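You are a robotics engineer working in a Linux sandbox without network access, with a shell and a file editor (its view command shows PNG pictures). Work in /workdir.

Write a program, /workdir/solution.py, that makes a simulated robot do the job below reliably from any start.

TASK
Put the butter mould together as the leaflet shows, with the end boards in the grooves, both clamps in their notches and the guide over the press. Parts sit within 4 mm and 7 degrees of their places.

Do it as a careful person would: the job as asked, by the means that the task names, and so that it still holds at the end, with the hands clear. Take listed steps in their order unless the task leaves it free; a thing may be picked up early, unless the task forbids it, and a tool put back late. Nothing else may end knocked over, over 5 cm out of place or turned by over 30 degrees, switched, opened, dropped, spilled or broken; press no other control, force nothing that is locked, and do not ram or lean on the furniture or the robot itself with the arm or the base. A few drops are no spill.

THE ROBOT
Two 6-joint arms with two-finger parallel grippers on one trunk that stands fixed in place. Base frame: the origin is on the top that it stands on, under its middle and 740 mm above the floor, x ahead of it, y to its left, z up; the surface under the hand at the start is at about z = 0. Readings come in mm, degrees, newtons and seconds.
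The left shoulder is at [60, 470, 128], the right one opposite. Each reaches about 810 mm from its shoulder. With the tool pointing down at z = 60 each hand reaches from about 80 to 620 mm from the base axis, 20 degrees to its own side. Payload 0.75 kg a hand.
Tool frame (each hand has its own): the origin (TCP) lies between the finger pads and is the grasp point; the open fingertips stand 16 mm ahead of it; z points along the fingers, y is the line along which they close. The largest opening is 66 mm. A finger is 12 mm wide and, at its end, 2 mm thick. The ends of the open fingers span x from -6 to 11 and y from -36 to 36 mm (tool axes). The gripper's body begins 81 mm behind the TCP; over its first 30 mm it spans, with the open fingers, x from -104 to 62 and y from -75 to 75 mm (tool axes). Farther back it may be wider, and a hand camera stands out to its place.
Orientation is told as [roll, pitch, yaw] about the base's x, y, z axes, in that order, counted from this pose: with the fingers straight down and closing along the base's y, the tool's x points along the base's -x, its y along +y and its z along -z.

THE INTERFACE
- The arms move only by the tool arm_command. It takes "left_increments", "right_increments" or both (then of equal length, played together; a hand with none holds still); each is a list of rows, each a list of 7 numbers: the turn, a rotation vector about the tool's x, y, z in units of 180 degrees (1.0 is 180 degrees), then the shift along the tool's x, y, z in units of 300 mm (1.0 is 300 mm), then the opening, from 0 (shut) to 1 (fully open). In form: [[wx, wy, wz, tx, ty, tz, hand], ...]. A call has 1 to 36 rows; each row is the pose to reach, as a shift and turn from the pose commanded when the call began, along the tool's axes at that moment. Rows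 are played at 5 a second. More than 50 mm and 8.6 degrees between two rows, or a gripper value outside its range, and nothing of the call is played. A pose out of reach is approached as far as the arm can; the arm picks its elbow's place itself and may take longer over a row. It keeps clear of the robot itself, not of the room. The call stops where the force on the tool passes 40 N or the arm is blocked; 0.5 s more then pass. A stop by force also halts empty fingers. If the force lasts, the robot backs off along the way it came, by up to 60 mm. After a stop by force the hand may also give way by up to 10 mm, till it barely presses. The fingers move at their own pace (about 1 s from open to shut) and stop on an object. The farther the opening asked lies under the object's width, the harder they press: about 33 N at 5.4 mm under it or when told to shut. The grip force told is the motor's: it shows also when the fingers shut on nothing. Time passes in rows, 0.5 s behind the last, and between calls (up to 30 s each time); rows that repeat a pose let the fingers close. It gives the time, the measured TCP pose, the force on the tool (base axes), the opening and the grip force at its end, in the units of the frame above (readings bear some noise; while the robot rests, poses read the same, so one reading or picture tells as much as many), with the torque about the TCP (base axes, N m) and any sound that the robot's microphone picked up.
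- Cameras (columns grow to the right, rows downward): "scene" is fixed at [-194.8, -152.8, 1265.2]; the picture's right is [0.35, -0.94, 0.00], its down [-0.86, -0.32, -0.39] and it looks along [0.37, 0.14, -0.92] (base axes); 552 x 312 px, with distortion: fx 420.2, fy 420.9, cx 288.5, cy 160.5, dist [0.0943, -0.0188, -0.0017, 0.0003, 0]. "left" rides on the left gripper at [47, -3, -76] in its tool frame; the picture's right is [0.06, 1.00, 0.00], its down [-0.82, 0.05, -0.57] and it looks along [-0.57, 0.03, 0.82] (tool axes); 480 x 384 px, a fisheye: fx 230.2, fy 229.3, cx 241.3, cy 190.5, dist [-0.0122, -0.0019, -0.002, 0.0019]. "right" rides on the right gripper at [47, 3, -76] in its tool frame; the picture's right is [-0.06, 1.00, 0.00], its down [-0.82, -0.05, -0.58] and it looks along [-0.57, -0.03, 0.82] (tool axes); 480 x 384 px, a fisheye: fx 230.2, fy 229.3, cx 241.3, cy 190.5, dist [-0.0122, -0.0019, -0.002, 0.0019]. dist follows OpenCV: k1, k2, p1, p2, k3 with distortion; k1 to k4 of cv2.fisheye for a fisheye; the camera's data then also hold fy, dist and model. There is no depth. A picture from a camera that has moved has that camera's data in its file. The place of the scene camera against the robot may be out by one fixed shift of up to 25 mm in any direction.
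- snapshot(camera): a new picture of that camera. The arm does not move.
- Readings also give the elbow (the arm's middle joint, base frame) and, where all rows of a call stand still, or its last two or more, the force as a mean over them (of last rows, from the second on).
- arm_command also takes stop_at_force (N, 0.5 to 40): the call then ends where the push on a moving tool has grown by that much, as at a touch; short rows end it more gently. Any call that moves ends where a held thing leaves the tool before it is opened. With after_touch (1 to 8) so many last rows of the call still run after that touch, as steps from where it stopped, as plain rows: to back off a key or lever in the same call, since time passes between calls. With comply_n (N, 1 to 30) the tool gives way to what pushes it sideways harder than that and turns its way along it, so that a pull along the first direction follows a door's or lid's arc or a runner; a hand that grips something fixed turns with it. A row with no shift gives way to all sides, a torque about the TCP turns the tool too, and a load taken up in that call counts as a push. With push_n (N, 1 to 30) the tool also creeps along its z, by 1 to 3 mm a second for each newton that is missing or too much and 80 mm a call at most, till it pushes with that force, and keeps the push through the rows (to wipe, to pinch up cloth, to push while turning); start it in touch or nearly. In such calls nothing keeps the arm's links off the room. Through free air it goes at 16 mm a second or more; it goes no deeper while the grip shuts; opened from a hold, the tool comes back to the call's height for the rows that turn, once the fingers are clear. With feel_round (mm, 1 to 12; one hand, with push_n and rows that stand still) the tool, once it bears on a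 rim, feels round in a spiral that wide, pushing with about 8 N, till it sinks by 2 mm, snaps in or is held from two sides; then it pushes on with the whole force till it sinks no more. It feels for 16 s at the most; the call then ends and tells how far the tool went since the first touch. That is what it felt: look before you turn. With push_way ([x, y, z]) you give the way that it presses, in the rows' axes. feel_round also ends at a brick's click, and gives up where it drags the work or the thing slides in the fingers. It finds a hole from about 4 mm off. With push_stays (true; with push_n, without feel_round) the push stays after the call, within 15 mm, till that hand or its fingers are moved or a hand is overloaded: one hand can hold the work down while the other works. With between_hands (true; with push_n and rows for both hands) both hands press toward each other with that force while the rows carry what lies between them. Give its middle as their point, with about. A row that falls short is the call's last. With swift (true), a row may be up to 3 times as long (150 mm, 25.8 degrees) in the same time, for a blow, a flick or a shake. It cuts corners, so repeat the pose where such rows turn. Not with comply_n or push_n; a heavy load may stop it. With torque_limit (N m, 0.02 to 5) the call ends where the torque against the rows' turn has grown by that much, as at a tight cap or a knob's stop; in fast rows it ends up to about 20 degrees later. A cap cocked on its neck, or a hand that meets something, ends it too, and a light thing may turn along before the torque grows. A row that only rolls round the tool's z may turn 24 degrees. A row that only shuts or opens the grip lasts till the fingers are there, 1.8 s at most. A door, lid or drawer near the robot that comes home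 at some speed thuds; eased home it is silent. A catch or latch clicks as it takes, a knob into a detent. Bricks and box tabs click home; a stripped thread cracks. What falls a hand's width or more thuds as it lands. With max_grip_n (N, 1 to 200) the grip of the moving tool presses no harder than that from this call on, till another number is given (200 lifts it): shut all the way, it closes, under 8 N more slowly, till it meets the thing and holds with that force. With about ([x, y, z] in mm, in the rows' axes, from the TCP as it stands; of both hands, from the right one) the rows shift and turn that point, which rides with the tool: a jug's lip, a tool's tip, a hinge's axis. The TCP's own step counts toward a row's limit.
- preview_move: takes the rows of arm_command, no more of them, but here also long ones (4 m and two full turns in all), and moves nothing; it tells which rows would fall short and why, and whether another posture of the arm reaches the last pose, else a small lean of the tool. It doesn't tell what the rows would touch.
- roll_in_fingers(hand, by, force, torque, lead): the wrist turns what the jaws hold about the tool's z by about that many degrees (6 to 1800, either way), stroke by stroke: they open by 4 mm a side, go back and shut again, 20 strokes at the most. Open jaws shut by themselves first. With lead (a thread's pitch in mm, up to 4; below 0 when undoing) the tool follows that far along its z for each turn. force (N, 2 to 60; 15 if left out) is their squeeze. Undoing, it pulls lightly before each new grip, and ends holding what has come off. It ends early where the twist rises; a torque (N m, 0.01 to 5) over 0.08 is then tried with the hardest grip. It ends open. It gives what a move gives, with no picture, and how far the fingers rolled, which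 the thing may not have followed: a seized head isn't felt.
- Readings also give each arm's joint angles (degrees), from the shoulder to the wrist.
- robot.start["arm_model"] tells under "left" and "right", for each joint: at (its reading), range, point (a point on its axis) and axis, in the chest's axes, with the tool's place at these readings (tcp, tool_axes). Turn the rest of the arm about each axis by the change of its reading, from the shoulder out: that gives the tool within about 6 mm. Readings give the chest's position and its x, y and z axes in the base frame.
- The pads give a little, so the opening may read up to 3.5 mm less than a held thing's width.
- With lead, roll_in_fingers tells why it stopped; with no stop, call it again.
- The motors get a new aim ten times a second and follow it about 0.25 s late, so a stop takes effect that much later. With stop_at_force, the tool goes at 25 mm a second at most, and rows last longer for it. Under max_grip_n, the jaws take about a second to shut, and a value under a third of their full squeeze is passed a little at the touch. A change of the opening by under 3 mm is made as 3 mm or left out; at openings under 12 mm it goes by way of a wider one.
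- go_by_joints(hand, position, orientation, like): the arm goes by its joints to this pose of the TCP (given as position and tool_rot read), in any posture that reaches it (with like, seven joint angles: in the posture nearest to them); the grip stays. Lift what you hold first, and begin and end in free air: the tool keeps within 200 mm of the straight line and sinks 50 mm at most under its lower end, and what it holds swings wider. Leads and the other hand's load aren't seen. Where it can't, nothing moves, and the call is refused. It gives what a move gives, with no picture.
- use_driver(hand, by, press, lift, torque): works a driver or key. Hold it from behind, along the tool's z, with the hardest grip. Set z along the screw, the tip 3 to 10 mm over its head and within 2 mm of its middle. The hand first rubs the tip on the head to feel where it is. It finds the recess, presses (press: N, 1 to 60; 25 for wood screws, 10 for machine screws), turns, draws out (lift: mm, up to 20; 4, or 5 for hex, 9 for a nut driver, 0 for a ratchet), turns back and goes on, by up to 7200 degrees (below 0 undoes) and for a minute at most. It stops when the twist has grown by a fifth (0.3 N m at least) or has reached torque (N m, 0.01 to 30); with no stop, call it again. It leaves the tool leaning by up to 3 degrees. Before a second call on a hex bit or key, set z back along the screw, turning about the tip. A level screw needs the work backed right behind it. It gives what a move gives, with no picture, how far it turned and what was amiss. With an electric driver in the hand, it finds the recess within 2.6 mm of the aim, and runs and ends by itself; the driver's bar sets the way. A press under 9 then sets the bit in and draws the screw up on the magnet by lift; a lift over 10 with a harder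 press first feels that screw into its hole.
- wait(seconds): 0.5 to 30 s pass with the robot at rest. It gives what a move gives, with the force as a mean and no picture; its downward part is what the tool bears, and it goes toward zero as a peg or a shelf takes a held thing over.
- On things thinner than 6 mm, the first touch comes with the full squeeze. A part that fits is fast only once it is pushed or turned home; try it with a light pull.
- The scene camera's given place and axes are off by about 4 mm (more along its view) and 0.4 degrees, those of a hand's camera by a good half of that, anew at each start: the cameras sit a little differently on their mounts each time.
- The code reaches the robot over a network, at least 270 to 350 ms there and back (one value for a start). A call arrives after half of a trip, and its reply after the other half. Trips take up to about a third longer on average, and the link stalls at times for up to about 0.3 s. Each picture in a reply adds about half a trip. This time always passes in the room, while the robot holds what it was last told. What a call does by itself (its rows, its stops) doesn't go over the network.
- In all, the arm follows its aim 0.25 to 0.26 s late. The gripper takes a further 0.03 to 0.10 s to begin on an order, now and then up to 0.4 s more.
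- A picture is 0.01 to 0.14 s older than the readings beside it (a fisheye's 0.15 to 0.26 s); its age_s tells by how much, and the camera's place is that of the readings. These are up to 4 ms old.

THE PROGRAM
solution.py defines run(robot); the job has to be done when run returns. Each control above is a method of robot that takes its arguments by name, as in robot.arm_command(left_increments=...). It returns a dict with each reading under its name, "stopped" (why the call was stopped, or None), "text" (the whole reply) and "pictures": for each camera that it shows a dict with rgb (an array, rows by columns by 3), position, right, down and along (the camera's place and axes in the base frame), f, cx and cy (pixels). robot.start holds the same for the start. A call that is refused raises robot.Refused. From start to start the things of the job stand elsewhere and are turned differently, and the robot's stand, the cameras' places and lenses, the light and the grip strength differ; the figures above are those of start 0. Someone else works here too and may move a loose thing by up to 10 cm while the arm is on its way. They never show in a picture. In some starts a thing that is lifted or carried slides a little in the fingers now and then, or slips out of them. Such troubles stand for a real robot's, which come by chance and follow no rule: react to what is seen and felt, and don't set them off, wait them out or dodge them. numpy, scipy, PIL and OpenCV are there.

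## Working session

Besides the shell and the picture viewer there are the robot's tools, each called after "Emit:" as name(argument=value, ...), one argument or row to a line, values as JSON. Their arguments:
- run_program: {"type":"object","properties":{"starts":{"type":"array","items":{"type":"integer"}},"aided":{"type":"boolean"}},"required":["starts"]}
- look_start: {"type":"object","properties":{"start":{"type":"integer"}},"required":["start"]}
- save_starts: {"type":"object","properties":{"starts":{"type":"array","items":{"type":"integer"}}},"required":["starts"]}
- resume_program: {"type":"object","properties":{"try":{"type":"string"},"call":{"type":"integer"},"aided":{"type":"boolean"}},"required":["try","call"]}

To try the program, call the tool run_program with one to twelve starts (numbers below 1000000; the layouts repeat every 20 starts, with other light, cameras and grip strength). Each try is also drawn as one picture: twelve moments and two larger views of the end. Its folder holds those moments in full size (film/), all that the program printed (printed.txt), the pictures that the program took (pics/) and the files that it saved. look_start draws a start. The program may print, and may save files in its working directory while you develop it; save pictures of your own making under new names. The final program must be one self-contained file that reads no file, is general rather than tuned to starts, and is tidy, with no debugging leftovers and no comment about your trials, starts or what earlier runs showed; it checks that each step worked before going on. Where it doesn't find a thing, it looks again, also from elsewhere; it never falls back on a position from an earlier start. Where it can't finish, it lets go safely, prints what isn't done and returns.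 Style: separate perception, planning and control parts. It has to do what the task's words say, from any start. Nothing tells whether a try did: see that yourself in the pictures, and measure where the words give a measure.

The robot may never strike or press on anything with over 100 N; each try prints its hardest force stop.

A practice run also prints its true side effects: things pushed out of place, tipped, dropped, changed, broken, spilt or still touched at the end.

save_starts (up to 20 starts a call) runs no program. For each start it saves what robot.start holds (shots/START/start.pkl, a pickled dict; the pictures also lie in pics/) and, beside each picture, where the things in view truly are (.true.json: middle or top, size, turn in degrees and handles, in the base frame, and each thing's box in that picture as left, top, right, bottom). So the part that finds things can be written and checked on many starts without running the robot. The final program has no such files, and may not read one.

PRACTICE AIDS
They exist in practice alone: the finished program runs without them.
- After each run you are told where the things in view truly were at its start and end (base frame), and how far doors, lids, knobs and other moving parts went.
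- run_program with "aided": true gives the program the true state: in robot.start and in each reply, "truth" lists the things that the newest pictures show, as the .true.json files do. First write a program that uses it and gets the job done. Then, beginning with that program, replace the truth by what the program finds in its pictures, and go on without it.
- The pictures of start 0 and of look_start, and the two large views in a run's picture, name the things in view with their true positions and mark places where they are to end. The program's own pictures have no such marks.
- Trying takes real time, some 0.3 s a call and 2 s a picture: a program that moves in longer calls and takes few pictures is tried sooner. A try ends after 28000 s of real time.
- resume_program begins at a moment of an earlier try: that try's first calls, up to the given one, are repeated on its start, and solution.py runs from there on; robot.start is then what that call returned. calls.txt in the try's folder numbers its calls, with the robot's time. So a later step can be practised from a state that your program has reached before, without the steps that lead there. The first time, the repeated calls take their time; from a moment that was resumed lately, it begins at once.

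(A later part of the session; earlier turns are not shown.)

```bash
            self.move(aim, 5.0, touching=True)
            behind = twist_between(self.tool, goal) * (1, 1, 0, 0, 0, 1)
            if np.linalg.norm(behind * (1, 1, 1, 90, 90, 90)) < 3.0:
                break
            aim = nudged(aim, 0.8 * np.clip(behind, -np.array([15, 15, 0, 0, 0, 0.08]), (15, 15, 0, 0, 0, 0.08)))

    def wiggle(''')
e='src/p5_eyes.py'
sub(e,'''        belief.put(name, belief[name].frame, spread((1.0, 1.2, 1.0), (roll, 1.0, 1.0), tool))''','''        belief.put(name, belief[name].frame, spread((1.0, 0.8, 1.0), (roll, 1.0, 0.8), tool))''')
sub(e,'''    def seat(self, name, seat, frame):''','''    def lose(self, side):
        """A thing has slipped out of the fingers and may be anywhere."""
        name, _ = self.belief.held.pop(side)
        self.firm.discard(name)
        del self.belief.bodies[name]

    def seat(self, name, seat, frame):''')
sub(e,'''        belief, saved, best, kind = self.belief, self.belief.save(), (0.0, None), kind_of(name)
''','''        belief, saved, best, kind = self.belief, self.belief.save(), (0.0, None), kind_of(name)
        group = self.group(name)
        riders = {part: inverse(belief[name].frame) @ belief[part].frame for part in group[1:]}
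''')
sub(e,'likely_places(camera, belief.others(name), kind, area)','likely_places(camera, belief.others(*group), kind, area)')
sub(e,'''            belief.loosen([name], self.doubt_at_rest(name, 5.0, 5.0))
            fit = belief.observe(camera, [name])
            merit = fit.quality(name) ** 2 * (share + 0.3)
            if fit.quality(name) > self.MATCHED and fit.shown[name] >= self.ENOUGH and merit > best[0]:''','''            for part, place in riders.items():
                belief.attach(part, frame @ place, name, spread(0.5, 0.3))
            belief.loosen(group, self.doubt_at_rest(name, 5.0, 5.0))
            fit = belief.observe(camera, group)
            merit = fit.quality(*group) ** 2 * (share + 0.3)
            if fit.quality(*group) > self.MATCHED and sum(fit.shown.values()) >= self.ENOUGH and merit > best[0]:''')
sub(e,'''        belief.loosen([name], self.doubt_at_rest(name, 2.0, 2.0))
        self.firm.discard(name)''','''        belief.loosen(group, self.doubt_at_rest(name, 2.0, 2.0))
        self.firm -= set(group)''')
E
cat > src/p8_hands.py <<'E'

# ======================================================================================
# Control: handling the things, with a look at every step
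# ======================================================================================

class Hands:
    """Both arms, guided by their cameras."""

    def __init__(self, robot):
        mounts = {}
        for side in SIDES:
            camera = Camera(side, robot.start["pictures"][side])
            told_lens = inverse(read_pose(robot.start, side)) @ camera.told
            mounts[side] = HandMount(side, told_lens, find_lens(camera, told_lens))
        self.belief = Belief({"scene": FixedMount(), **mounts})
        self.eyes = Eyes(robot, self.belief)
        self.arms = {side: Arm(robot, side, mounts[side]) for side in SIDES}
        self.camera = None                         # the newest picture of a hand

    def held_by(self, arm):
        return self.belief.held.get(arm.side, [None])[0]

    def carried(self, arm):
        """The pose of what an arm holds, in its tool's frame."""
        return arm.mount.lens @ self.belief.held[arm.side][1]

    # ---- getting about

    def go(self, arm, goal):
        """Take an arm to a tool pose, with the other arm out of the way."""
        for other in self.arms.values():
            if other is not arm:
                self.park(other)
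        self.cross(arm, goal)

    def cross(self, arm, goal):
        """Take an arm to a tool pose, passing over everything."""
        name, below = self.held_by(arm), FINGERTIP + 4
        if name:
            points = apply(self.carried(arm), self.belief[name].shape.corners)
            below = max(-(points @ tool[2, :3]).min() for tool in (arm.tool, goal))
        others = self.belief.others(*map(self.held_by, self.arms.values()))
        tops = [apply(body.frame, body.shape.corners)[:, 2].max() for body in others]
        near = np.linalg.norm((goal - arm.tool)[:2, 3]) < 20 and distance(arm.tool, goal)[1] < 12
        arm.travel(goal, 0.0 if near else min(max(tops + [115.0]), 140.0) + below + 22, 30.0 if name else 42.0)

    def park(self, arm):
        goal = pose(shoulder(arm.side) + (260, 20 * SIDES[arm.side], 110)) @ DOWN
        if distance(arm.tool, goal)[0] > 60:
            self.cross(arm, goal)

    # ---- looking

    def look(self, arm, wanted=None):
        """Take a picture with a hand; tells for each thing in view whether it is where it is believed."""
        self.camera = self.eyes.picture(arm.side, arm.width)
        arm.joints = arm.mount.joints_of(self.camera.told)
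        return self.eyes.track(self.camera, wanted)

    def inspect(self, spot, range_, wanted=None, swing=0.0, arms=None):
        """Look at a spot with an empty hand; None if no hand gets there."""
        view = viewpoint([arm for arm in arms or self.arms.values() if not self.held_by(arm)], spot, range_, swing)
        if view is None:
            return None
        arm, tool = view
        arm.opening = FULL_OPENING
        self.go(arm, tool)
        return self.look(arm, wanted)

    def overview(self):
        """A picture of the scene camera, with the arms out of its way."""
        for arm in self.arms.values():
            self.park(arm)
        return self.eyes.picture("scene")

    def find_again(self, name):
        """Search for a thing: in the newest picture, from the scene camera, then from all round."""
        belief, eyes = self.belief, self.eyes
        last = belief[name].middle if name in belief.bodies else None
        if last is not None and self.camera is not None and eyes.find(self.camera, name, last, 150.0):
            return
        if eyes.find(self.overview(), name):
            return
        spots = [apply(belief["mat"].frame, (x, y, 0)) for y in (0, -270, 270) for x in (-90, 90)]
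        for spot in ([] if last is None else [last]) + spots:
            if self.inspect(spot, 290.0) is not None and eyes.find(self.camera, name):
                return
        raise Trouble(f"the {name} can't be found")

    # ---- taking

    def approach(self, name, plan):
        """Bring a hand over a thing and see it there. plan() gives the grasp first, with whatever else."""
        for _ in range(5):
            planned = plan()
            if planned is None:
                raise Trouble(f"there is no way to take the {name}")
            grasp, believed = planned[0], self.belief[name].frame
            grasp.arm.opening = FULL_OPENING
            self.go(grasp.arm, self.above(name, grasp, 34.0))
            if not self.look(grasp.arm, name).get(name):
                self.find_again(name)
            elif max(distance(believed, self.belief[name].frame)) < 12.0:
                return planned
        raise Trouble(f"the {name} can't be seen well enough")

    def above(self, name, grasp, gap=None):
        """The tool's pose for a grasp, or with the fingertips a gap over the thing."""
        body = self.belief[name]
        tool = body.frame @ grasp.hold
        if gap is None:
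            return tool
        top = apply(body.frame, body.shape.corners)[:, 2].max()
        return grasp.arm.raised(tool, top + gap - apply(tool, (0, 0, FINGERTIP))[2])

    def take(self, name, grasp):
        """From over a thing: come down round it and shut the fingers on it."""
        arm, believed = grasp.arm, self.belief[name].frame
        arm.opening = grasp.opening
        arm.move(self.above(name, grasp, 12.0))
        if not self.look(arm, name).get(name) or max(distance(believed, self.belief[name].frame)) > 12.0:
            raise Trouble(f"the {name} is no longer under the hand")
        if np.linalg.norm((self.above(name, grasp) - arm.tool)[:2, 3]) > 2.0:
            arm.move(self.above(name, grasp, 8.0))
        self.grip(name, grasp)

    def grip(self, name, grasp):
        """Move the open fingers round a thing and shut them."""
        arm, goal = grasp.arm, self.above(name, grasp)
        for _ in range(4):
            arm.move(goal, 6.0)
            miss = np.abs((inverse(goal) @ arm.tool)[:3, 3])
            if (miss < (2.5, 1.2, 1.5)).all() and distance(goal, arm.tool)[1] < 0.8:
                break
        if miss.max() > 5.0:
            raise Trouble(f"the fingers don't get round the {name}")
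        tool = arm.tool
        arm.set_opening(0.0)
        if not -5.0 < arm.width - grasp.width < 2.5:
            raise Trouble(f"the fingers have shut to {arm.width:.0f} mm, not on the {name}")
        self.eyes.grab(arm.side, name, tool, grasp.hold)

    def lift(self, name, grasp):
        """Take a thing and see it hang in the fingers."""
        self.take(name, grasp)
        grasp.arm.move(grasp.arm.raised(grasp.arm.tool, LIFT), 6.0)
        self.check_hold(grasp.arm)

    def check_hold(self, arm, wanted=None):
        """Look how a thing hangs in the fingers, and where a wanted thing is."""
        name = self.held_by(arm)
        if arm.width < HANDLING[kind_of(name)].width - 6.0:
            raise Trouble(f"the {name} has slipped out")
        return self.look(arm, wanted)

    # ---- letting go

    def let_go(self, arm, room=RELEASE):
        """Open the fingers a little and draw them up off whatever is between them."""
        arm.relax()
        if self.held_by(arm):
            self.eyes.release(arm.side, arm.tool)
        arm.set_opening(min(max(arm.width + room, arm.opening), FULL_OPENING))
        arm.move(arm.raised(arm.tool, 42.0), 7.0)
        arm.opening = FULL_OPENING

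    def put_down(self, arm, keep_clear=()):
        """Stand what an arm holds on a free place of the mat."""
        name = self.held_by(arm)
        self.belief[name].frame = arm.tool @ self.carried(arm)
        frame = free_place(self.belief, arm, name, inverse(self.carried(arm)), keep_clear)
        if frame is None:
            raise Trouble(f"there is no free place for the {name}")
        self.go(arm, arm.raised(frame @ inverse(self.carried(arm)), LIFT + 10))
        for height in (HOVER, 7.0):
            self.check_hold(arm)
            arm.move(shift(z=height) @ frame @ inverse(self.carried(arm)), 4.0)
        arm.move(shift(z=-3.0) @ frame @ inverse(self.carried(arm)), 2.0, touching=True)
        self.let_go(arm)
        self.look(arm, name)

    def slide_base(self, grasp, goal):
        """From over the base: pinch its rim and slide it to a place on the mat."""
        arm = grasp.arm
        self.take("base", grasp)
        arm.drag(shift(z=1.0) @ goal @ inverse(self.carried(arm)))
        self.let_go(arm, 9.0)
        frame = self.belief["base"].frame
        self.belief.put("base", shift(*frame[:2, 3], MAT_TOP - 0.5) @ turn("z", heading(frame)), spread((3, 3, 0.7), (0.5, 0.5, 3)))

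    def hand_over(self, name, giving, offer, taking):
        """Offer a held thing in a frame and take it with the other hand."""
        giver, taker = giving.arm, taking.arm
        self.go(giver, offer @ inverse(self.carried(giver)))
        self.check_hold(giver)
        taker.opening = taking.opening
        self.cross(taker, self.belief[name].frame @ taking.hold @ shift(z=-70.0))
        self.look(taker)
        taker.move(self.belief[name].frame @ taking.hold @ shift(z=-30.0))
        self.check_hold(giver)
        self.look(taker)
        self.grip(name, taking)
        del self.belief.held[giver.side]
        giver.set_opening(giver.width + 2 * RELEASE)
        giver.move(giver.tool @ shift(z=-60.0))
        giver.opening = FULL_OPENING
        self.park(giver)
        self.belief.loosen([name], spread(2.0, 2.0))
        self.check_hold(taker)


class Insertion:
    """Lowers a held part into its seat, gate by gate; heights count from the seat."""

    def __init__(self, hands, arm, place):
        self.hands, self.arm, self.place = hands, arm, place    # place() gives the seat's frame
        self.name = hands.held_by(arm)
        self.handling, shape = HANDLING[kind_of(self.name)], hands.belief[self.name].shape
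        self.feet = np.array([(x, y, 0) for x in (shape.low[0], shape.high[0]) for y in (shape.low[1], shape.high[1])])

    def tool(self, height):
        return self.place() @ shift(z=height) @ inverse(self.hands.carried(self.arm))

    def offsets(self):
        """How far the part's lower corners are from where they belong."""
        return apply(inverse(self.place()) @ self.arm.tool @ self.hands.carried(self.arm), self.feet) - self.feet

    def lined_up(self, factor=1.0):
        return (np.abs(self.offsets()[:, :2]).max(0) < factor * np.array(self.handling.play)).all()

    def look(self):
        """Whether the mould shows where it is believed to be."""
        verdict = self.hands.check_hold(self.arm, "base")
        return np.mean([verdict[name] for name in self.hands.eyes.group("base") if name in verdict] or [1.0]) > 0.3

    def run(self):
        arm, top = self.arm, self.handling.gates[0] + HOVER
        for _ in range(3):
            self.hands.go(arm, arm.raised(self.tool(top), 8.0))
            if self.look() and np.abs(self.offsets()[:, :2]).max() < 20:
                break
            if not self.look():
                self.hands.find_again("base")
        else:
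            raise Trouble("the mould can't be seen well enough")
        for _ in range(5):
            if all(self.pass_gate(gate) for gate in self.handling.gates) and self.push_home():
                return
            arm.move(shift(z=max(top - self.offsets()[:, 2].min(), 0.0)) @ arm.tool, 5.0)
            self.hands.eyes.disturb()
            self.look()
        raise Trouble(f"the {self.name} doesn't go in")

    def line_up(self, gate):
        """Hover exactly over a gate, coming down a little with every correction."""
        arm = self.arm
        if self.offsets()[:, 2].mean() > gate + 14.0:
            arm.move(self.tool(gate + 11.0), 4.0)
        for _ in range(4):
            self.look()
            height = min(self.offsets()[:, 2].mean(), gate + 10.0)
            if height < gate + 9.0 and self.lined_up(1.4):
                return
            for _ in range(5):
                height = max(height - 1.5, gate + 5.0)
                arm.move(self.tool(height), 3.0)
                if self.lined_up():
                    break

    def pass_gate(self, gate):
        """Lower the part some way past a gate, wiggling it where it catches."""
        self.line_up(gate)
        inside = max(gate - 7.0, 2.5)
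        press = self.tool(inside - 3.5)
        self.arm.move(press, 2.0, touching=True)
        for size in (1.5, 2.5, 3.5, 4.5):
            if self.offsets()[:, 2].mean() < inside:
                return True
            self.arm.wiggle(press, self.place(), size)
            self.hands.eyes.disturb()
        return self.offsets()[:, 2].mean() < inside

    def push_home(self):
        """Press the part into its seat and see that it is down at both ends."""
        for push in (3.0, 7.0, 12.0):
            self.arm.move(self.tool(-push), 4.0, touching=True)
            self.hands.eyes.disturb()
            self.look()
            if self.offsets()[:, 2].max() < 3.0:
                return True
            self.arm.wiggle(self.tool(-push), self.place(), 2.0)
        return False

E
git mv 2>/dev/null; mv src/p8_job.py old/p8_job_mid.py; cat > src/p9_job.py <<'E'

# ======================================================================================
# Planning: the job, step by step
# ======================================================================================

class Job:
    SETBACKS = 8                                   # after so many the program gives up

    def __init__(self, robot):
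        self.hands = Hands(robot)
        self.belief, self.eyes, self.arms = self.hands.belief, self.hands.eyes, self.hands.arms

    def missing(self):
        return [seat for seat in SEATS if seat not in self.eyes.seated]

    def run(self):
        for _ in range(self.SETBACKS):
            try:
                self.free_hands()
                self.assemble()
                break
            except Trouble as trouble:
                print("Setback:", trouble)
        try:
            self.free_hands()
            for arm in self.arms.values():
                self.hands.park(arm)
        except Trouble as trouble:
            print("The hands can't be cleared:", trouble)
        print("Not in place: " + ", ".join(self.missing()) if self.missing() else "The mould is put together.")

    def assemble(self):
        if "mat" not in self.belief.bodies:
            self.survey()
        if not self.eyes.seated:
            self.settle_base()
        while self.missing():
            self.fit_part(kind_of(self.missing()[0]))

    def free_hands(self):
        """After a setback: stand down what is still held, and lift the open fingers clear."""
        for arm in self.arms.values():
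            name = self.hands.held_by(arm)
            if name and name != "base":
                arm.set_opening(0.0)
                if arm.width < HANDLING[kind_of(name)].width - 6.0:
                    self.eyes.lose(arm.side)
                else:
                    self.hands.put_down(arm)
            if arm.opening < FULL_OPENING or self.hands.held_by(arm):
                self.hands.let_go(arm)

    def survey(self):
        """Find the mat and whatever else the scene camera shows."""
        camera = self.hands.overview()
        if not self.eyes.find_mat(camera):
            raise Trouble("the mat can't be found")
        for name in NAMES:
            if name not in self.belief.bodies:
                self.eyes.find(camera, name)

    def locate(self, name):
        if name not in self.belief.bodies:
            self.hands.find_again(name)

    def settle_base(self):
        """See with both hands that the base stands firmly on the mat and in reach; if not, slide it there."""
        belief, hands = self.belief, self.hands
        self.locate("base")
        for side in ("right", "left", None, None, None, None, None):
            arms = [self.arms[side]] if side else None
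            seen = hands.inspect(belief["base"].middle + (30, 0, 0), 270.0, "base", arms=arms)
            if seen is not None and not seen.get("base"):
                hands.find_again("base")
            elif side != "right":
                if workable(belief, self.arms, belief["base"].frame, SEATS, (0, -18, 18)):
                    return
                self.move_base()
        raise Trouble("the base can't be brought to a good place")

    def move_base(self):
        """Slide the base to a workable place, or first take a part out of its way."""
        if plan_base_move(self.belief, self.arms):
            self.hands.slide_base(*self.hands.approach("base", lambda: plan_base_move(self.belief, self.arms)))
            return
        clearing = plan_clearing(self.belief, self.arms)
        if clearing is None:
            raise Trouble("there is no room to move the base")
        self.set_aside(*clearing)

    def set_aside(self, name, keep_clear=()):
        """Stand a part on a free place of the mat."""
        belief, hands = self.belief, self.hands
        if lean(belief[name].frame) > 45:
            giving, offer, taking = hands.approach(name, lambda: plan_handover(belief, self.arms.values(), name))
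            hands.lift(name, giving)
            hands.hand_over(name, giving, offer, taking)
        else:
            taking, _, _ = hands.approach(name, lambda: plan_grasp(belief, self.arms.values(), name, [(None, belief[name].frame)]))
            hands.lift(name, taking)
        hands.put_down(taking.arm, keep_clear)

    def fit_part(self, kind):
        """Take a part of this kind and put it into a free seat."""
        belief, hands, seated = self.belief, self.hands, self.eyes.seated
        names = [name for name in NAMES if kind_of(name) == kind and name not in seated.values()]
        for name in names:
            self.locate(name)
        seats = [seat for seat in self.missing() if kind_of(seat) == kind]

        def plan(part):
            goals = [(seat, seat_frame(belief, seat, seated)) for seat in seats]
            return plan_grasp(belief, self.arms.values(), part, goals) if lean(belief[part].frame) < 45 else None

        name = next((name for name in names if plan(name)), None)
        if name is None:
            self.set_aside(names[0])
            return
        grasp, seat, half = hands.approach(name, lambda: plan(name))
        hands.lift(name, grasp)

        def place():
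            return seat_frame(belief, seat, seated) @ half

        Insertion(hands, grasp.arm, place).run()
        hands.let_go(grasp.arm)
        self.eyes.seat(name, seat, place())
        grasp.arm.move(grasp.arm.raised(grasp.arm.tool, 15.0))
        hands.look(grasp.arm, "base")
        print(f"{name}: %.1f mm and %.1f degrees from its seat" % seat_error(belief, name, seat))


def run(robot):
    Job(robot).run()
E
cat > src/wrap.py <<'E'


# ---- development wrapper
import pickle, time, traceback
_run = run
_KIND = {'butter mould base':'base','long mould side':'side','mould end board':'end','mould clamp':'clamp','butter press':'press','press guide':'guide','butter mould board':'mat'}
class _Log:
    def __init__(s, robot): s.r = robot; s.start = robot.start; s.log = [("start", {}, robot.start)]; s.Refused = robot.Refused; s.t = 0
    def __getattr__(s, k):
        def f(**kw):
            r = getattr(s.r, k)(**kw); s.log.append((k, kw, r)); s.t = r.get("time", s.t)
            if r.get("stopped") or "out of reach" in r.get("text", ""): print("   TEXT", r["text"][:400].replace("\n", " | "))
            return r
        return f
def _things(r):
    t = r.get('truth') or []
    return t['things'] if isinstance(t, dict) else t
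def _truth(L, B, name):
    c = [t for t in _things(L.log[-1][2]) if _KIND.get(t['name']) == kind_of(name)]
    mat = [t for t in _things(L.start) if _KIND.get(t['name']) == 'mat']
    if not c or not mat or name not in B.bodies: return ''
    G = shift(*mat[0]['centre'][:2]) @ turn('z', wrap(mat[0]['yaw'] + 90, 180)) @ inverse(shift(*B['mat'].frame[:2, 3]) @ turn('z', heading(B['mat'].frame)))
    p = apply(G @ B[name].frame, (0, 0, B[name].shape.high[2] / 2)); t = min(c, key=lambda t: np.linalg.norm(t['centre'] - p))
    return f"{p - t['centre']} {lean(B[name].frame):.1f}/{t['tilt']}"
def _trace(L):
    np.set_printoptions(precision=1, suppress=True, linewidth=200)
    look, follow, opening = Hands.look, Arm.follow, Arm.set_opening
    def tlook(self, arm, wanted=None):
        B = self.belief; before = inverse(B['mat'].frame) @ arm.tool; self.eyes.last.clear(); pre = (B.save(), set(self.eyes.firm), dict(self.eyes.seated), wanted, dict(self.eyes.last_told)); t0 = time.process_time()
        v = look(self, arm, wanted); L.views.append((len(L.log) - 1, B.save(), arm.width, pre)); h = ""
        for n in (wanted, self.held_by(arm)):
            if n: h += f" |{n} <{self.eyes.last.get(n)}> {_truth(L, B, n)}"
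        if arm.side in B.held:
            g = inverse(self.carried(arm)); h += f" hold {g[:3,3]} {Rotation.from_matrix((g@inverse(DOWN))[:3,:3]).as_euler('xyz',degrees=True)}"
        print(f"  #{len(L.log)-1} v{len(L.views)-1} t{L.t:.0f} {arm.side[0]} {time.process_time()-t0:.1f}s d{twist_between(before,inverse(B['mat'].frame)@arm.tool)[:3]}", " ".join(k.upper().replace(" ","") for k, x in v.items() if not x), h, flush=True)
        return v
    def tfollow(self, path, touching=False):
        follow(self, path, touching); t = twist_between(self.mount.tool(path[-1]), self.tool); r = L.log[-1][2]
        print(f"    #{len(L.log)-1} {self.side[0]} n{len(path)}{'T' if touching else ''} at{self.tool[:3,3]} miss{t[:3]}{np.degrees(t[3:])} F{np.array(r[self.side+'_wrist_force'])} w{self.width}", flush=True)
    def topen(self, o):
        opening(self, o); print(f"    #{len(L.log)-1} opening {o:.0f} -> {self.width} f{L.log[-1][2][self.side+'_gripper_force']} at{self.tool[:3,3]}")
    Hands.look, Arm.follow, Arm.set_opening = tlook, tfollow, topen
    for cls, names in ((Job, "fit_part move_base set_aside straighten review"), (Hands, "find_again slide_base take put_down hand_over"), (Insertion, "pass_gate push_home line_up")):
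        for name in names.split():
            if hasattr(cls, name):
                def make(name, f, cls):
                    def g(self, *a, **k):
                        if cls is not Insertion: print("==", name, [x for x in a if isinstance(x, str)], flush=True)
                        r = f(self, *a, **k)
                        if cls is Insertion: o = self.offsets(); print("   --", name, a, r, "off", o.mean(0), "ends", o[:2].mean(0), o[2:].mean(0), flush=True)
                        return r
                    return g
                setattr(cls, name, make(name, getattr(cls, name), cls))
def run(robot):
    L = _Log(robot); L.views = []; _trace(L)
    try:
        _run(L)
    except Exception:
        traceback.print_exc(file=__import__("sys").stdout)
    finally:
        if type(robot).__name__ != "Replay": pickle.dump((L.log, L.views), open("log.pkl", "wb"))
E
sed -i 's/s.job=Job(R); s.B=s.job.belief/s.job=Job(R); s.B=s.job.belief; s.E=s.job.eyes/; s/i,saved,w=s.views\[v\];/i,saved,w=s.views[v][:3];/; s/def overlay(cam,bodies,S=2,rgb=None):/def overlay(cam,bodies,S=2,rgb=None,held=None):/; s/o=Outline(cam,b,bodies)$/o=Outline(cam,b,bodies,held=b.name==held)/; s/im=overlay(c,s.B.others(),S)\[/im=overlay(c,s.B.others(),S,held=s.B.held.get(c.name,[0])[0])[/' src/dev.py
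sed -i 's/m.lens()/m.lens/' src/replay.py; ./build.sh; python3 src/replay.py 009_start1 37 2>&1 | cut -c1-230
```

```text
2045 solution.py
v0 l 0.9s d[-19.8   0.    2.2][-2.7  0.9  2.2]   |base <11:0.93 8:0.93> [-0.4 -0.7  0.3] 0.1/0
v1 l 1.3s d[ 0.9 -2.3 -2.1][0.1 0.5 0. ] MAT  |base <-58:0.08 -51:0.18 2:0.89> [ 0.3 -1.9  0.3] 0.4/0
v2 r 0.7s d[-15.4   6.9   2.7][ 2.7  1.2 -1.2]   |base <15:0.91 14:0.91> [-0.2 -1.5 -0.1] 0.1/0
v3 r 0.4s d[-0.3 -0.1 -0.3][ 0.   0.1 -0. ]   |base <16:0.92 14:0.92> [-0.4 -1.6 -0.1] 0.1/0
grab base
v4 r 0.6s d[-0.3 -1.6  1.1][-0.3 -0.1 -0. ]   |base <10:0.98 10:0.98> [-1.1 -1.5  0.9] 0.4/0
v5 l 0.5s d[-3.1  1.3  1. ][-0.2 -0.1 -0.1]   |side 1 <6:0.84 5:0.84> [-1.6 -1.   0.1] 0.1/0
v6 l 0.4s d[-0.5  0.1  0.1][ 0.1  0.  -0. ]   |side 1 <5:0.83 2:0.83> [-1.6 -1.2  0.1] 0.1/0
grab side 1
v7 l 1.0s d[-0.1 -0.   0.2][ 0. -0. -0.] MAT  |side 1 <2:0.88 2:0.88> [-0.9 -1.3 -0.6] 0.2/1 hold[ 3.9 -0.2 64.  -0.1 -0.6 -0. ]
v8 l 0.6s d[ 0.8 -0.1 -0.4][-0.   0.1 -0. ]   |base <16:0.96 16:0.97> [-0.5 -1.   0.3] 0.2/0 |side 1 <-1:0.73 -3:0.73> [-0.1 -1.2  0.2] 1.2/1 hold[ 3.9 -0.2 63.8 -0.2 -0.9  0.1]
v9 l 0.6s d[ 0.4  0.  -0.2][-0.   0.   0.1]   |base <20:0.98 19:0.98> [-0.2 -1.1  0.1] 0.3/0 |side 1 <1:0.79 -1:0.79> [ 0.7 -1.1  0.8] 0.8/1 hold[ 3.9 -0.1 63.6 -0.2 -1.   0.1]
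v10 l 0.6s d[-0.6 -0.   0. ][0. 0. 0.]   |base <21:0.97 19:0.97> [-0.2 -1.1 -0. ] 0.4/0 |side 1 <-3:0.73 -3:0.75> [ 0.3 -1.1  0.3] 1.0/0 hold[ 3.7 -0.1 63.7 -0.3 -2.5  0. ]
release side 1 side +y [1.  0.5]
v11 l 0.7s d[ 0.3 -0.1 -0.1][-0.  0.  0.]   |base <19:0.92 16:0.92> [-0.2 -1.1 -0. ] 0.3/0
v12 l 0.4s d[-0.9  0.4  0.6][-0.   0.1 -0.1]   |side 2 <11:0.91 9:0.91> [-1.6 -0.4  0.2] 0.3/0
v13 l 0.3s d[ 0.1 -0.4 -0.1][ 0.1  0.2 -0.1]   |side 2 <8:0.85 5:0.85> [-1.4 -0.6  0.3] 0.4/0
grab side 2
v14 l 0.4s d[ 0.1 -0.1 -0. ][ 0.1  0.1 -0.1]   |side 2 <1:0.90 2:0.86> [-0.7 -0.9 -0. ] 1.2/0 hold[ -1.9   0.1  66.9   0.3  -5.6 179.8]
v15 l 0.8s d[ 0.7  1.9 -0.9][-0.1 -0.1  0.1]   |base <6:0.90 4:0.90> [-0.1 -1.5 -0.8] 0.5/0 |side 2 <-15:0.61 3:0.89> [ 0.  -0.5 -1.1] 6.6/7 hold[ -6.8   0.1  73.1   0.2  -0.7 180. ]
v16 l 0.7s d[0.1 0.3 0.1][-0. -0.  0.]   |base <10:0.88 8:0.88> [-0.1 -1.4 -0.9] 0.7/0 |side 2 <-2:0.82 4:0.88> [-0.1 -0.4 -1.2] 4.5/5 hold[  -6.4    0.    73.     0.2   -3.  -179.9]
v17 l 0.8s d[-0.  -0.1 -0.2][-0. -0.  0.]   |base <-85:0.33 3:0.88> [ 0.  -1.9 -0.9] 1.0/0 |side 2 <-12:0.93 8:0.97> [-0.  -1.2 -0.1] 1.2/1 hold[ -5.2   0.1  71.9   0.2  -6.1 179.9]
v18 l 0.8s d[ 0.   0.1 -0. ][ 0. -0. -0.]   |base <7:0.88 4:0.88> [ 0.1 -1.8 -1.1] 1.2/0 |side 2 <-0:0.91 7:0.91> [ 0.1 -0.2 -0.8] 2.8/3 hold[ -5.6   0.2  71.9   0.3  -4.4 180. ]
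v19 l 0.8s d[-0.1  0.2  0.1][-0.1 -0.  -0. ]   |base <13:0.92 11:0.92> [ 0.2 -1.7 -1.1] 1.4/0 |side 2 <-3:0.87 5:0.88> [ 0.4 -0.7 -1.1] 2.6/3 hold[ -5.9   0.2  71.5   0.4  -2.7 180. ]
v20 l 0.8s d[ 0.   0.4 -0.3][-0.   0.   0.1]   |base <2:0.90 5:0.90> [ 0.3 -1.2 -1.1] 1.6/0 |side 2 <4:0.91 6:0.91> [ 0.2 -0.7 -0.7] 0.5/0 hold[  -6.     0.1   70.7    0.5   -3.5 -179.9]
release side 2 side -y [2.8 2.1]
v21 l 0.9s d[-0.2  0.3  0.2][0. 0. 0.]   |base <18:0.91 16:0.91> [ 0.5 -1.  -1.2] 1.4/0
v22 r 0.6s d[-2.2 -0.1 -0.1][-0.2  0.1 -0. ]   |end 1 <6:0.94 4:0.94> [ 0.6 -0.6 -0.1] 0.2/0
v23 r 0.4s d[-0.3 -0.1 -0.2][ 0.  -0.1  0. ]   |end 1 <7:0.93 5:0.92> [ 0.5 -0.6 -0. ] 0.2/0
grab end 1
v24 r 0.4s d[-0.  -0.   0.1][ 0. -0. -0.]   |end 1 <5:0.95 4:0.95> [-0.1 -1.5  0.5] 0.3/1 hold[ 0.2  0.3 61.3 -0.3  0.   0. ]
v25 r 0.9s d[ 1.   0.5 -0.1][-0.  -0.1 -0.1]   |base <16:0.89 14:0.89> [ 0.1 -0.5 -0.5] 0.7/0 |end 1 <-6:0.49 1:0.92> [-2.7 -0.1  2.1] 0.8/3 hold[ 3.5  0.1 66.3 -0.3  1.7 -0.1]
v26 r 0.8s d[ 0.1 -0.2  0.1][-0.  0. -0.]   |base <13:0.86 10:0.86> [ 0.  -0.4 -0.6] 0.6/0 |end 1 <5:0.92 3:0.91> [-2.5 -0.7  1.8] 0.6/3 hold[ 3.5  0.  66.2 -0.3  1.7 -0.1]
v27 r 0.7s d[-0.   0.  -0.1][0. 0. 0.]   |base <13:0.86 12:0.86> [ 0.2 -0.3 -0.5] 0.5/0 |end 1 <1:0.77 2:0.94> [-1.4  0.4  1.6] 1.9/0 hold[ 2.8 -0.  64.1 -0.3  2.3 -0. ]
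v28 r 0.6s d[ 0.  -0.2 -0.1][-0. -0.  0.]   |base <-15:0.81 -13:0.82> [-0.1 -0.1 -0.4] 0.2/0 |end 1 <-1:0.96 1:0.97> [-0.5  0.1  0.2] 1.5/0 hold[ 0.7 -0.2 63.7 -0.2  0.9  0.2]
release end 1 end -x [1.5 1.6]
v29 r 1.1s d[ 0.2 -0.   0.1][-0. -0. -0.]   |base <22:0.89 19:0.89> [-0.1 -1.  -0.4] 0.3/0
v30 r 0.4s d[-0.9  0.  -0.1][-0.   0.1  0. ]   |end 2 <7:0.99 6:0.99> [ 1.3 -1.6  0.3] 0.6/0
v31 r 1.3s d[-0.1 -0.2 -0.1][-0.1  0.1 -0. ] SIDE1  |end 2 <9:0.99 7:0.99> [ 1.3 -1.5  0.4] 0.7/0
grab end 2
v32 r 1.0s d[ 0.2 -0.3  0.3][0.  0.1 0. ] SIDE1  |end 2 <3:0.90 2:0.90> [ 1.9 -1.6  0.6] 0.8/0 hold[ 4.7  0.2 62.3 -0.2 12.5  0.2]
v33 r 0.9s d[-0.2 -0.8 -0.5][-0.1 -0.  -0.1]   |base <18:0.91 18:0.91> [ 0.4 -1.4 -0.4] 0.1/0 |end 2 <-0:0.86 1:0.95> [ 0.  -1.5  0.7] 1.1/1 hold[ 4.6  0.1 64.8 -0.2 11.1  0.1]
v34 r 0.9s d[-0.1 -0.4  0.1][-0. -0.  0.]   |base <17:0.90 15:0.89> [ 0.3 -1.6 -0.3] 0.1/0 |end 2 <2:0.93 -2:0.79> [-0.8 -1.5  0.4] 1.2/1 hold[ 4.5  0.1 64.9 -0.2 11.2  0.1]
v35 r 1.7s d[-0.1 -0.1  0.1][ 0. -0. -0.] BASE SIDE1 SIDE2 END1  |base <-28:0.50 -31:0.50 -34:0.62> [-0.7 -1.7 -0.3] 0.1/0 |end 2 <-3:0.71 -5:0.86> [-4.3 -1.2 -0.4] 2.0/11 hold[ 4.3  0.2 64.5 -0.2 10.1  0.2]
v36 r 1.8s d[-0.1  0.1 -0.4][-0.  0. -0.] SIDE1 SIDE2  |base <-44:0.56 -46:0.57 -46:0.57> [-0.7 -1.8 -0. ] 0.1/0 |end 2 <-2:0.98 -1:0.89> [-1.  -0.9  0.5] 1.5/0 hold[ 3.3  0.4 63.3 -0.3  8.3 -0. ]
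release end 2 end +x [2.8 1.5]
v37 r 2.2s d[-0.1 -0.4 -0.1][ 0.  -0.1 -0. ] SIDE1 SIDE2  |base <-49:0.59 -53:0.59 -71:0.52> [-0.4 -1.5  0.1] 0.4/0
```

```bash
cd /workdir; ls; ls src; wc -l src/p*.py; cat build.sh
```

```text
build.sh
old
pics
runs
shots
solution.py
src
start0
view
an4.py
bundle.py
dev.py
explore2.py
explore3.py
explore_lib.py
fingerfit.py
fit0.py
kin0.py
kinfit.py
ortho.py
p0_head.py
p1_geom.py
p2_parts.py
p3_fit.py
p4_belief.py
p5_eyes.py
p6_arm.py
p7_plan.py
p8_hands.py
p9_job.py
plot.py
replay.py
shapes0.py
t1.py
t_find.py
t_plan.py
viewer.py
wrap.py
    16 src/p0_head.py
   222 src/p1_geom.py
   143 src/p2_parts.py
   319 src/p3_fit.py
   174 src/p4_belief.py
   282 src/p5_eyes.py
   135 src/p6_arm.py
   266 src/p7_plan.py
   293 src/p8_hands.py
   134 src/p9_job.py
    14 src/plot.py
  1998 total
#!/bin/bash
cd /workdir; cat src/p[0-9]_*.py > solution.py; [ "$1" = final ] || cat src/wrap.py >> solution.py; python3 -c "import ast;ast.parse(open('solution.py').read())"; wc -l solution.py
```

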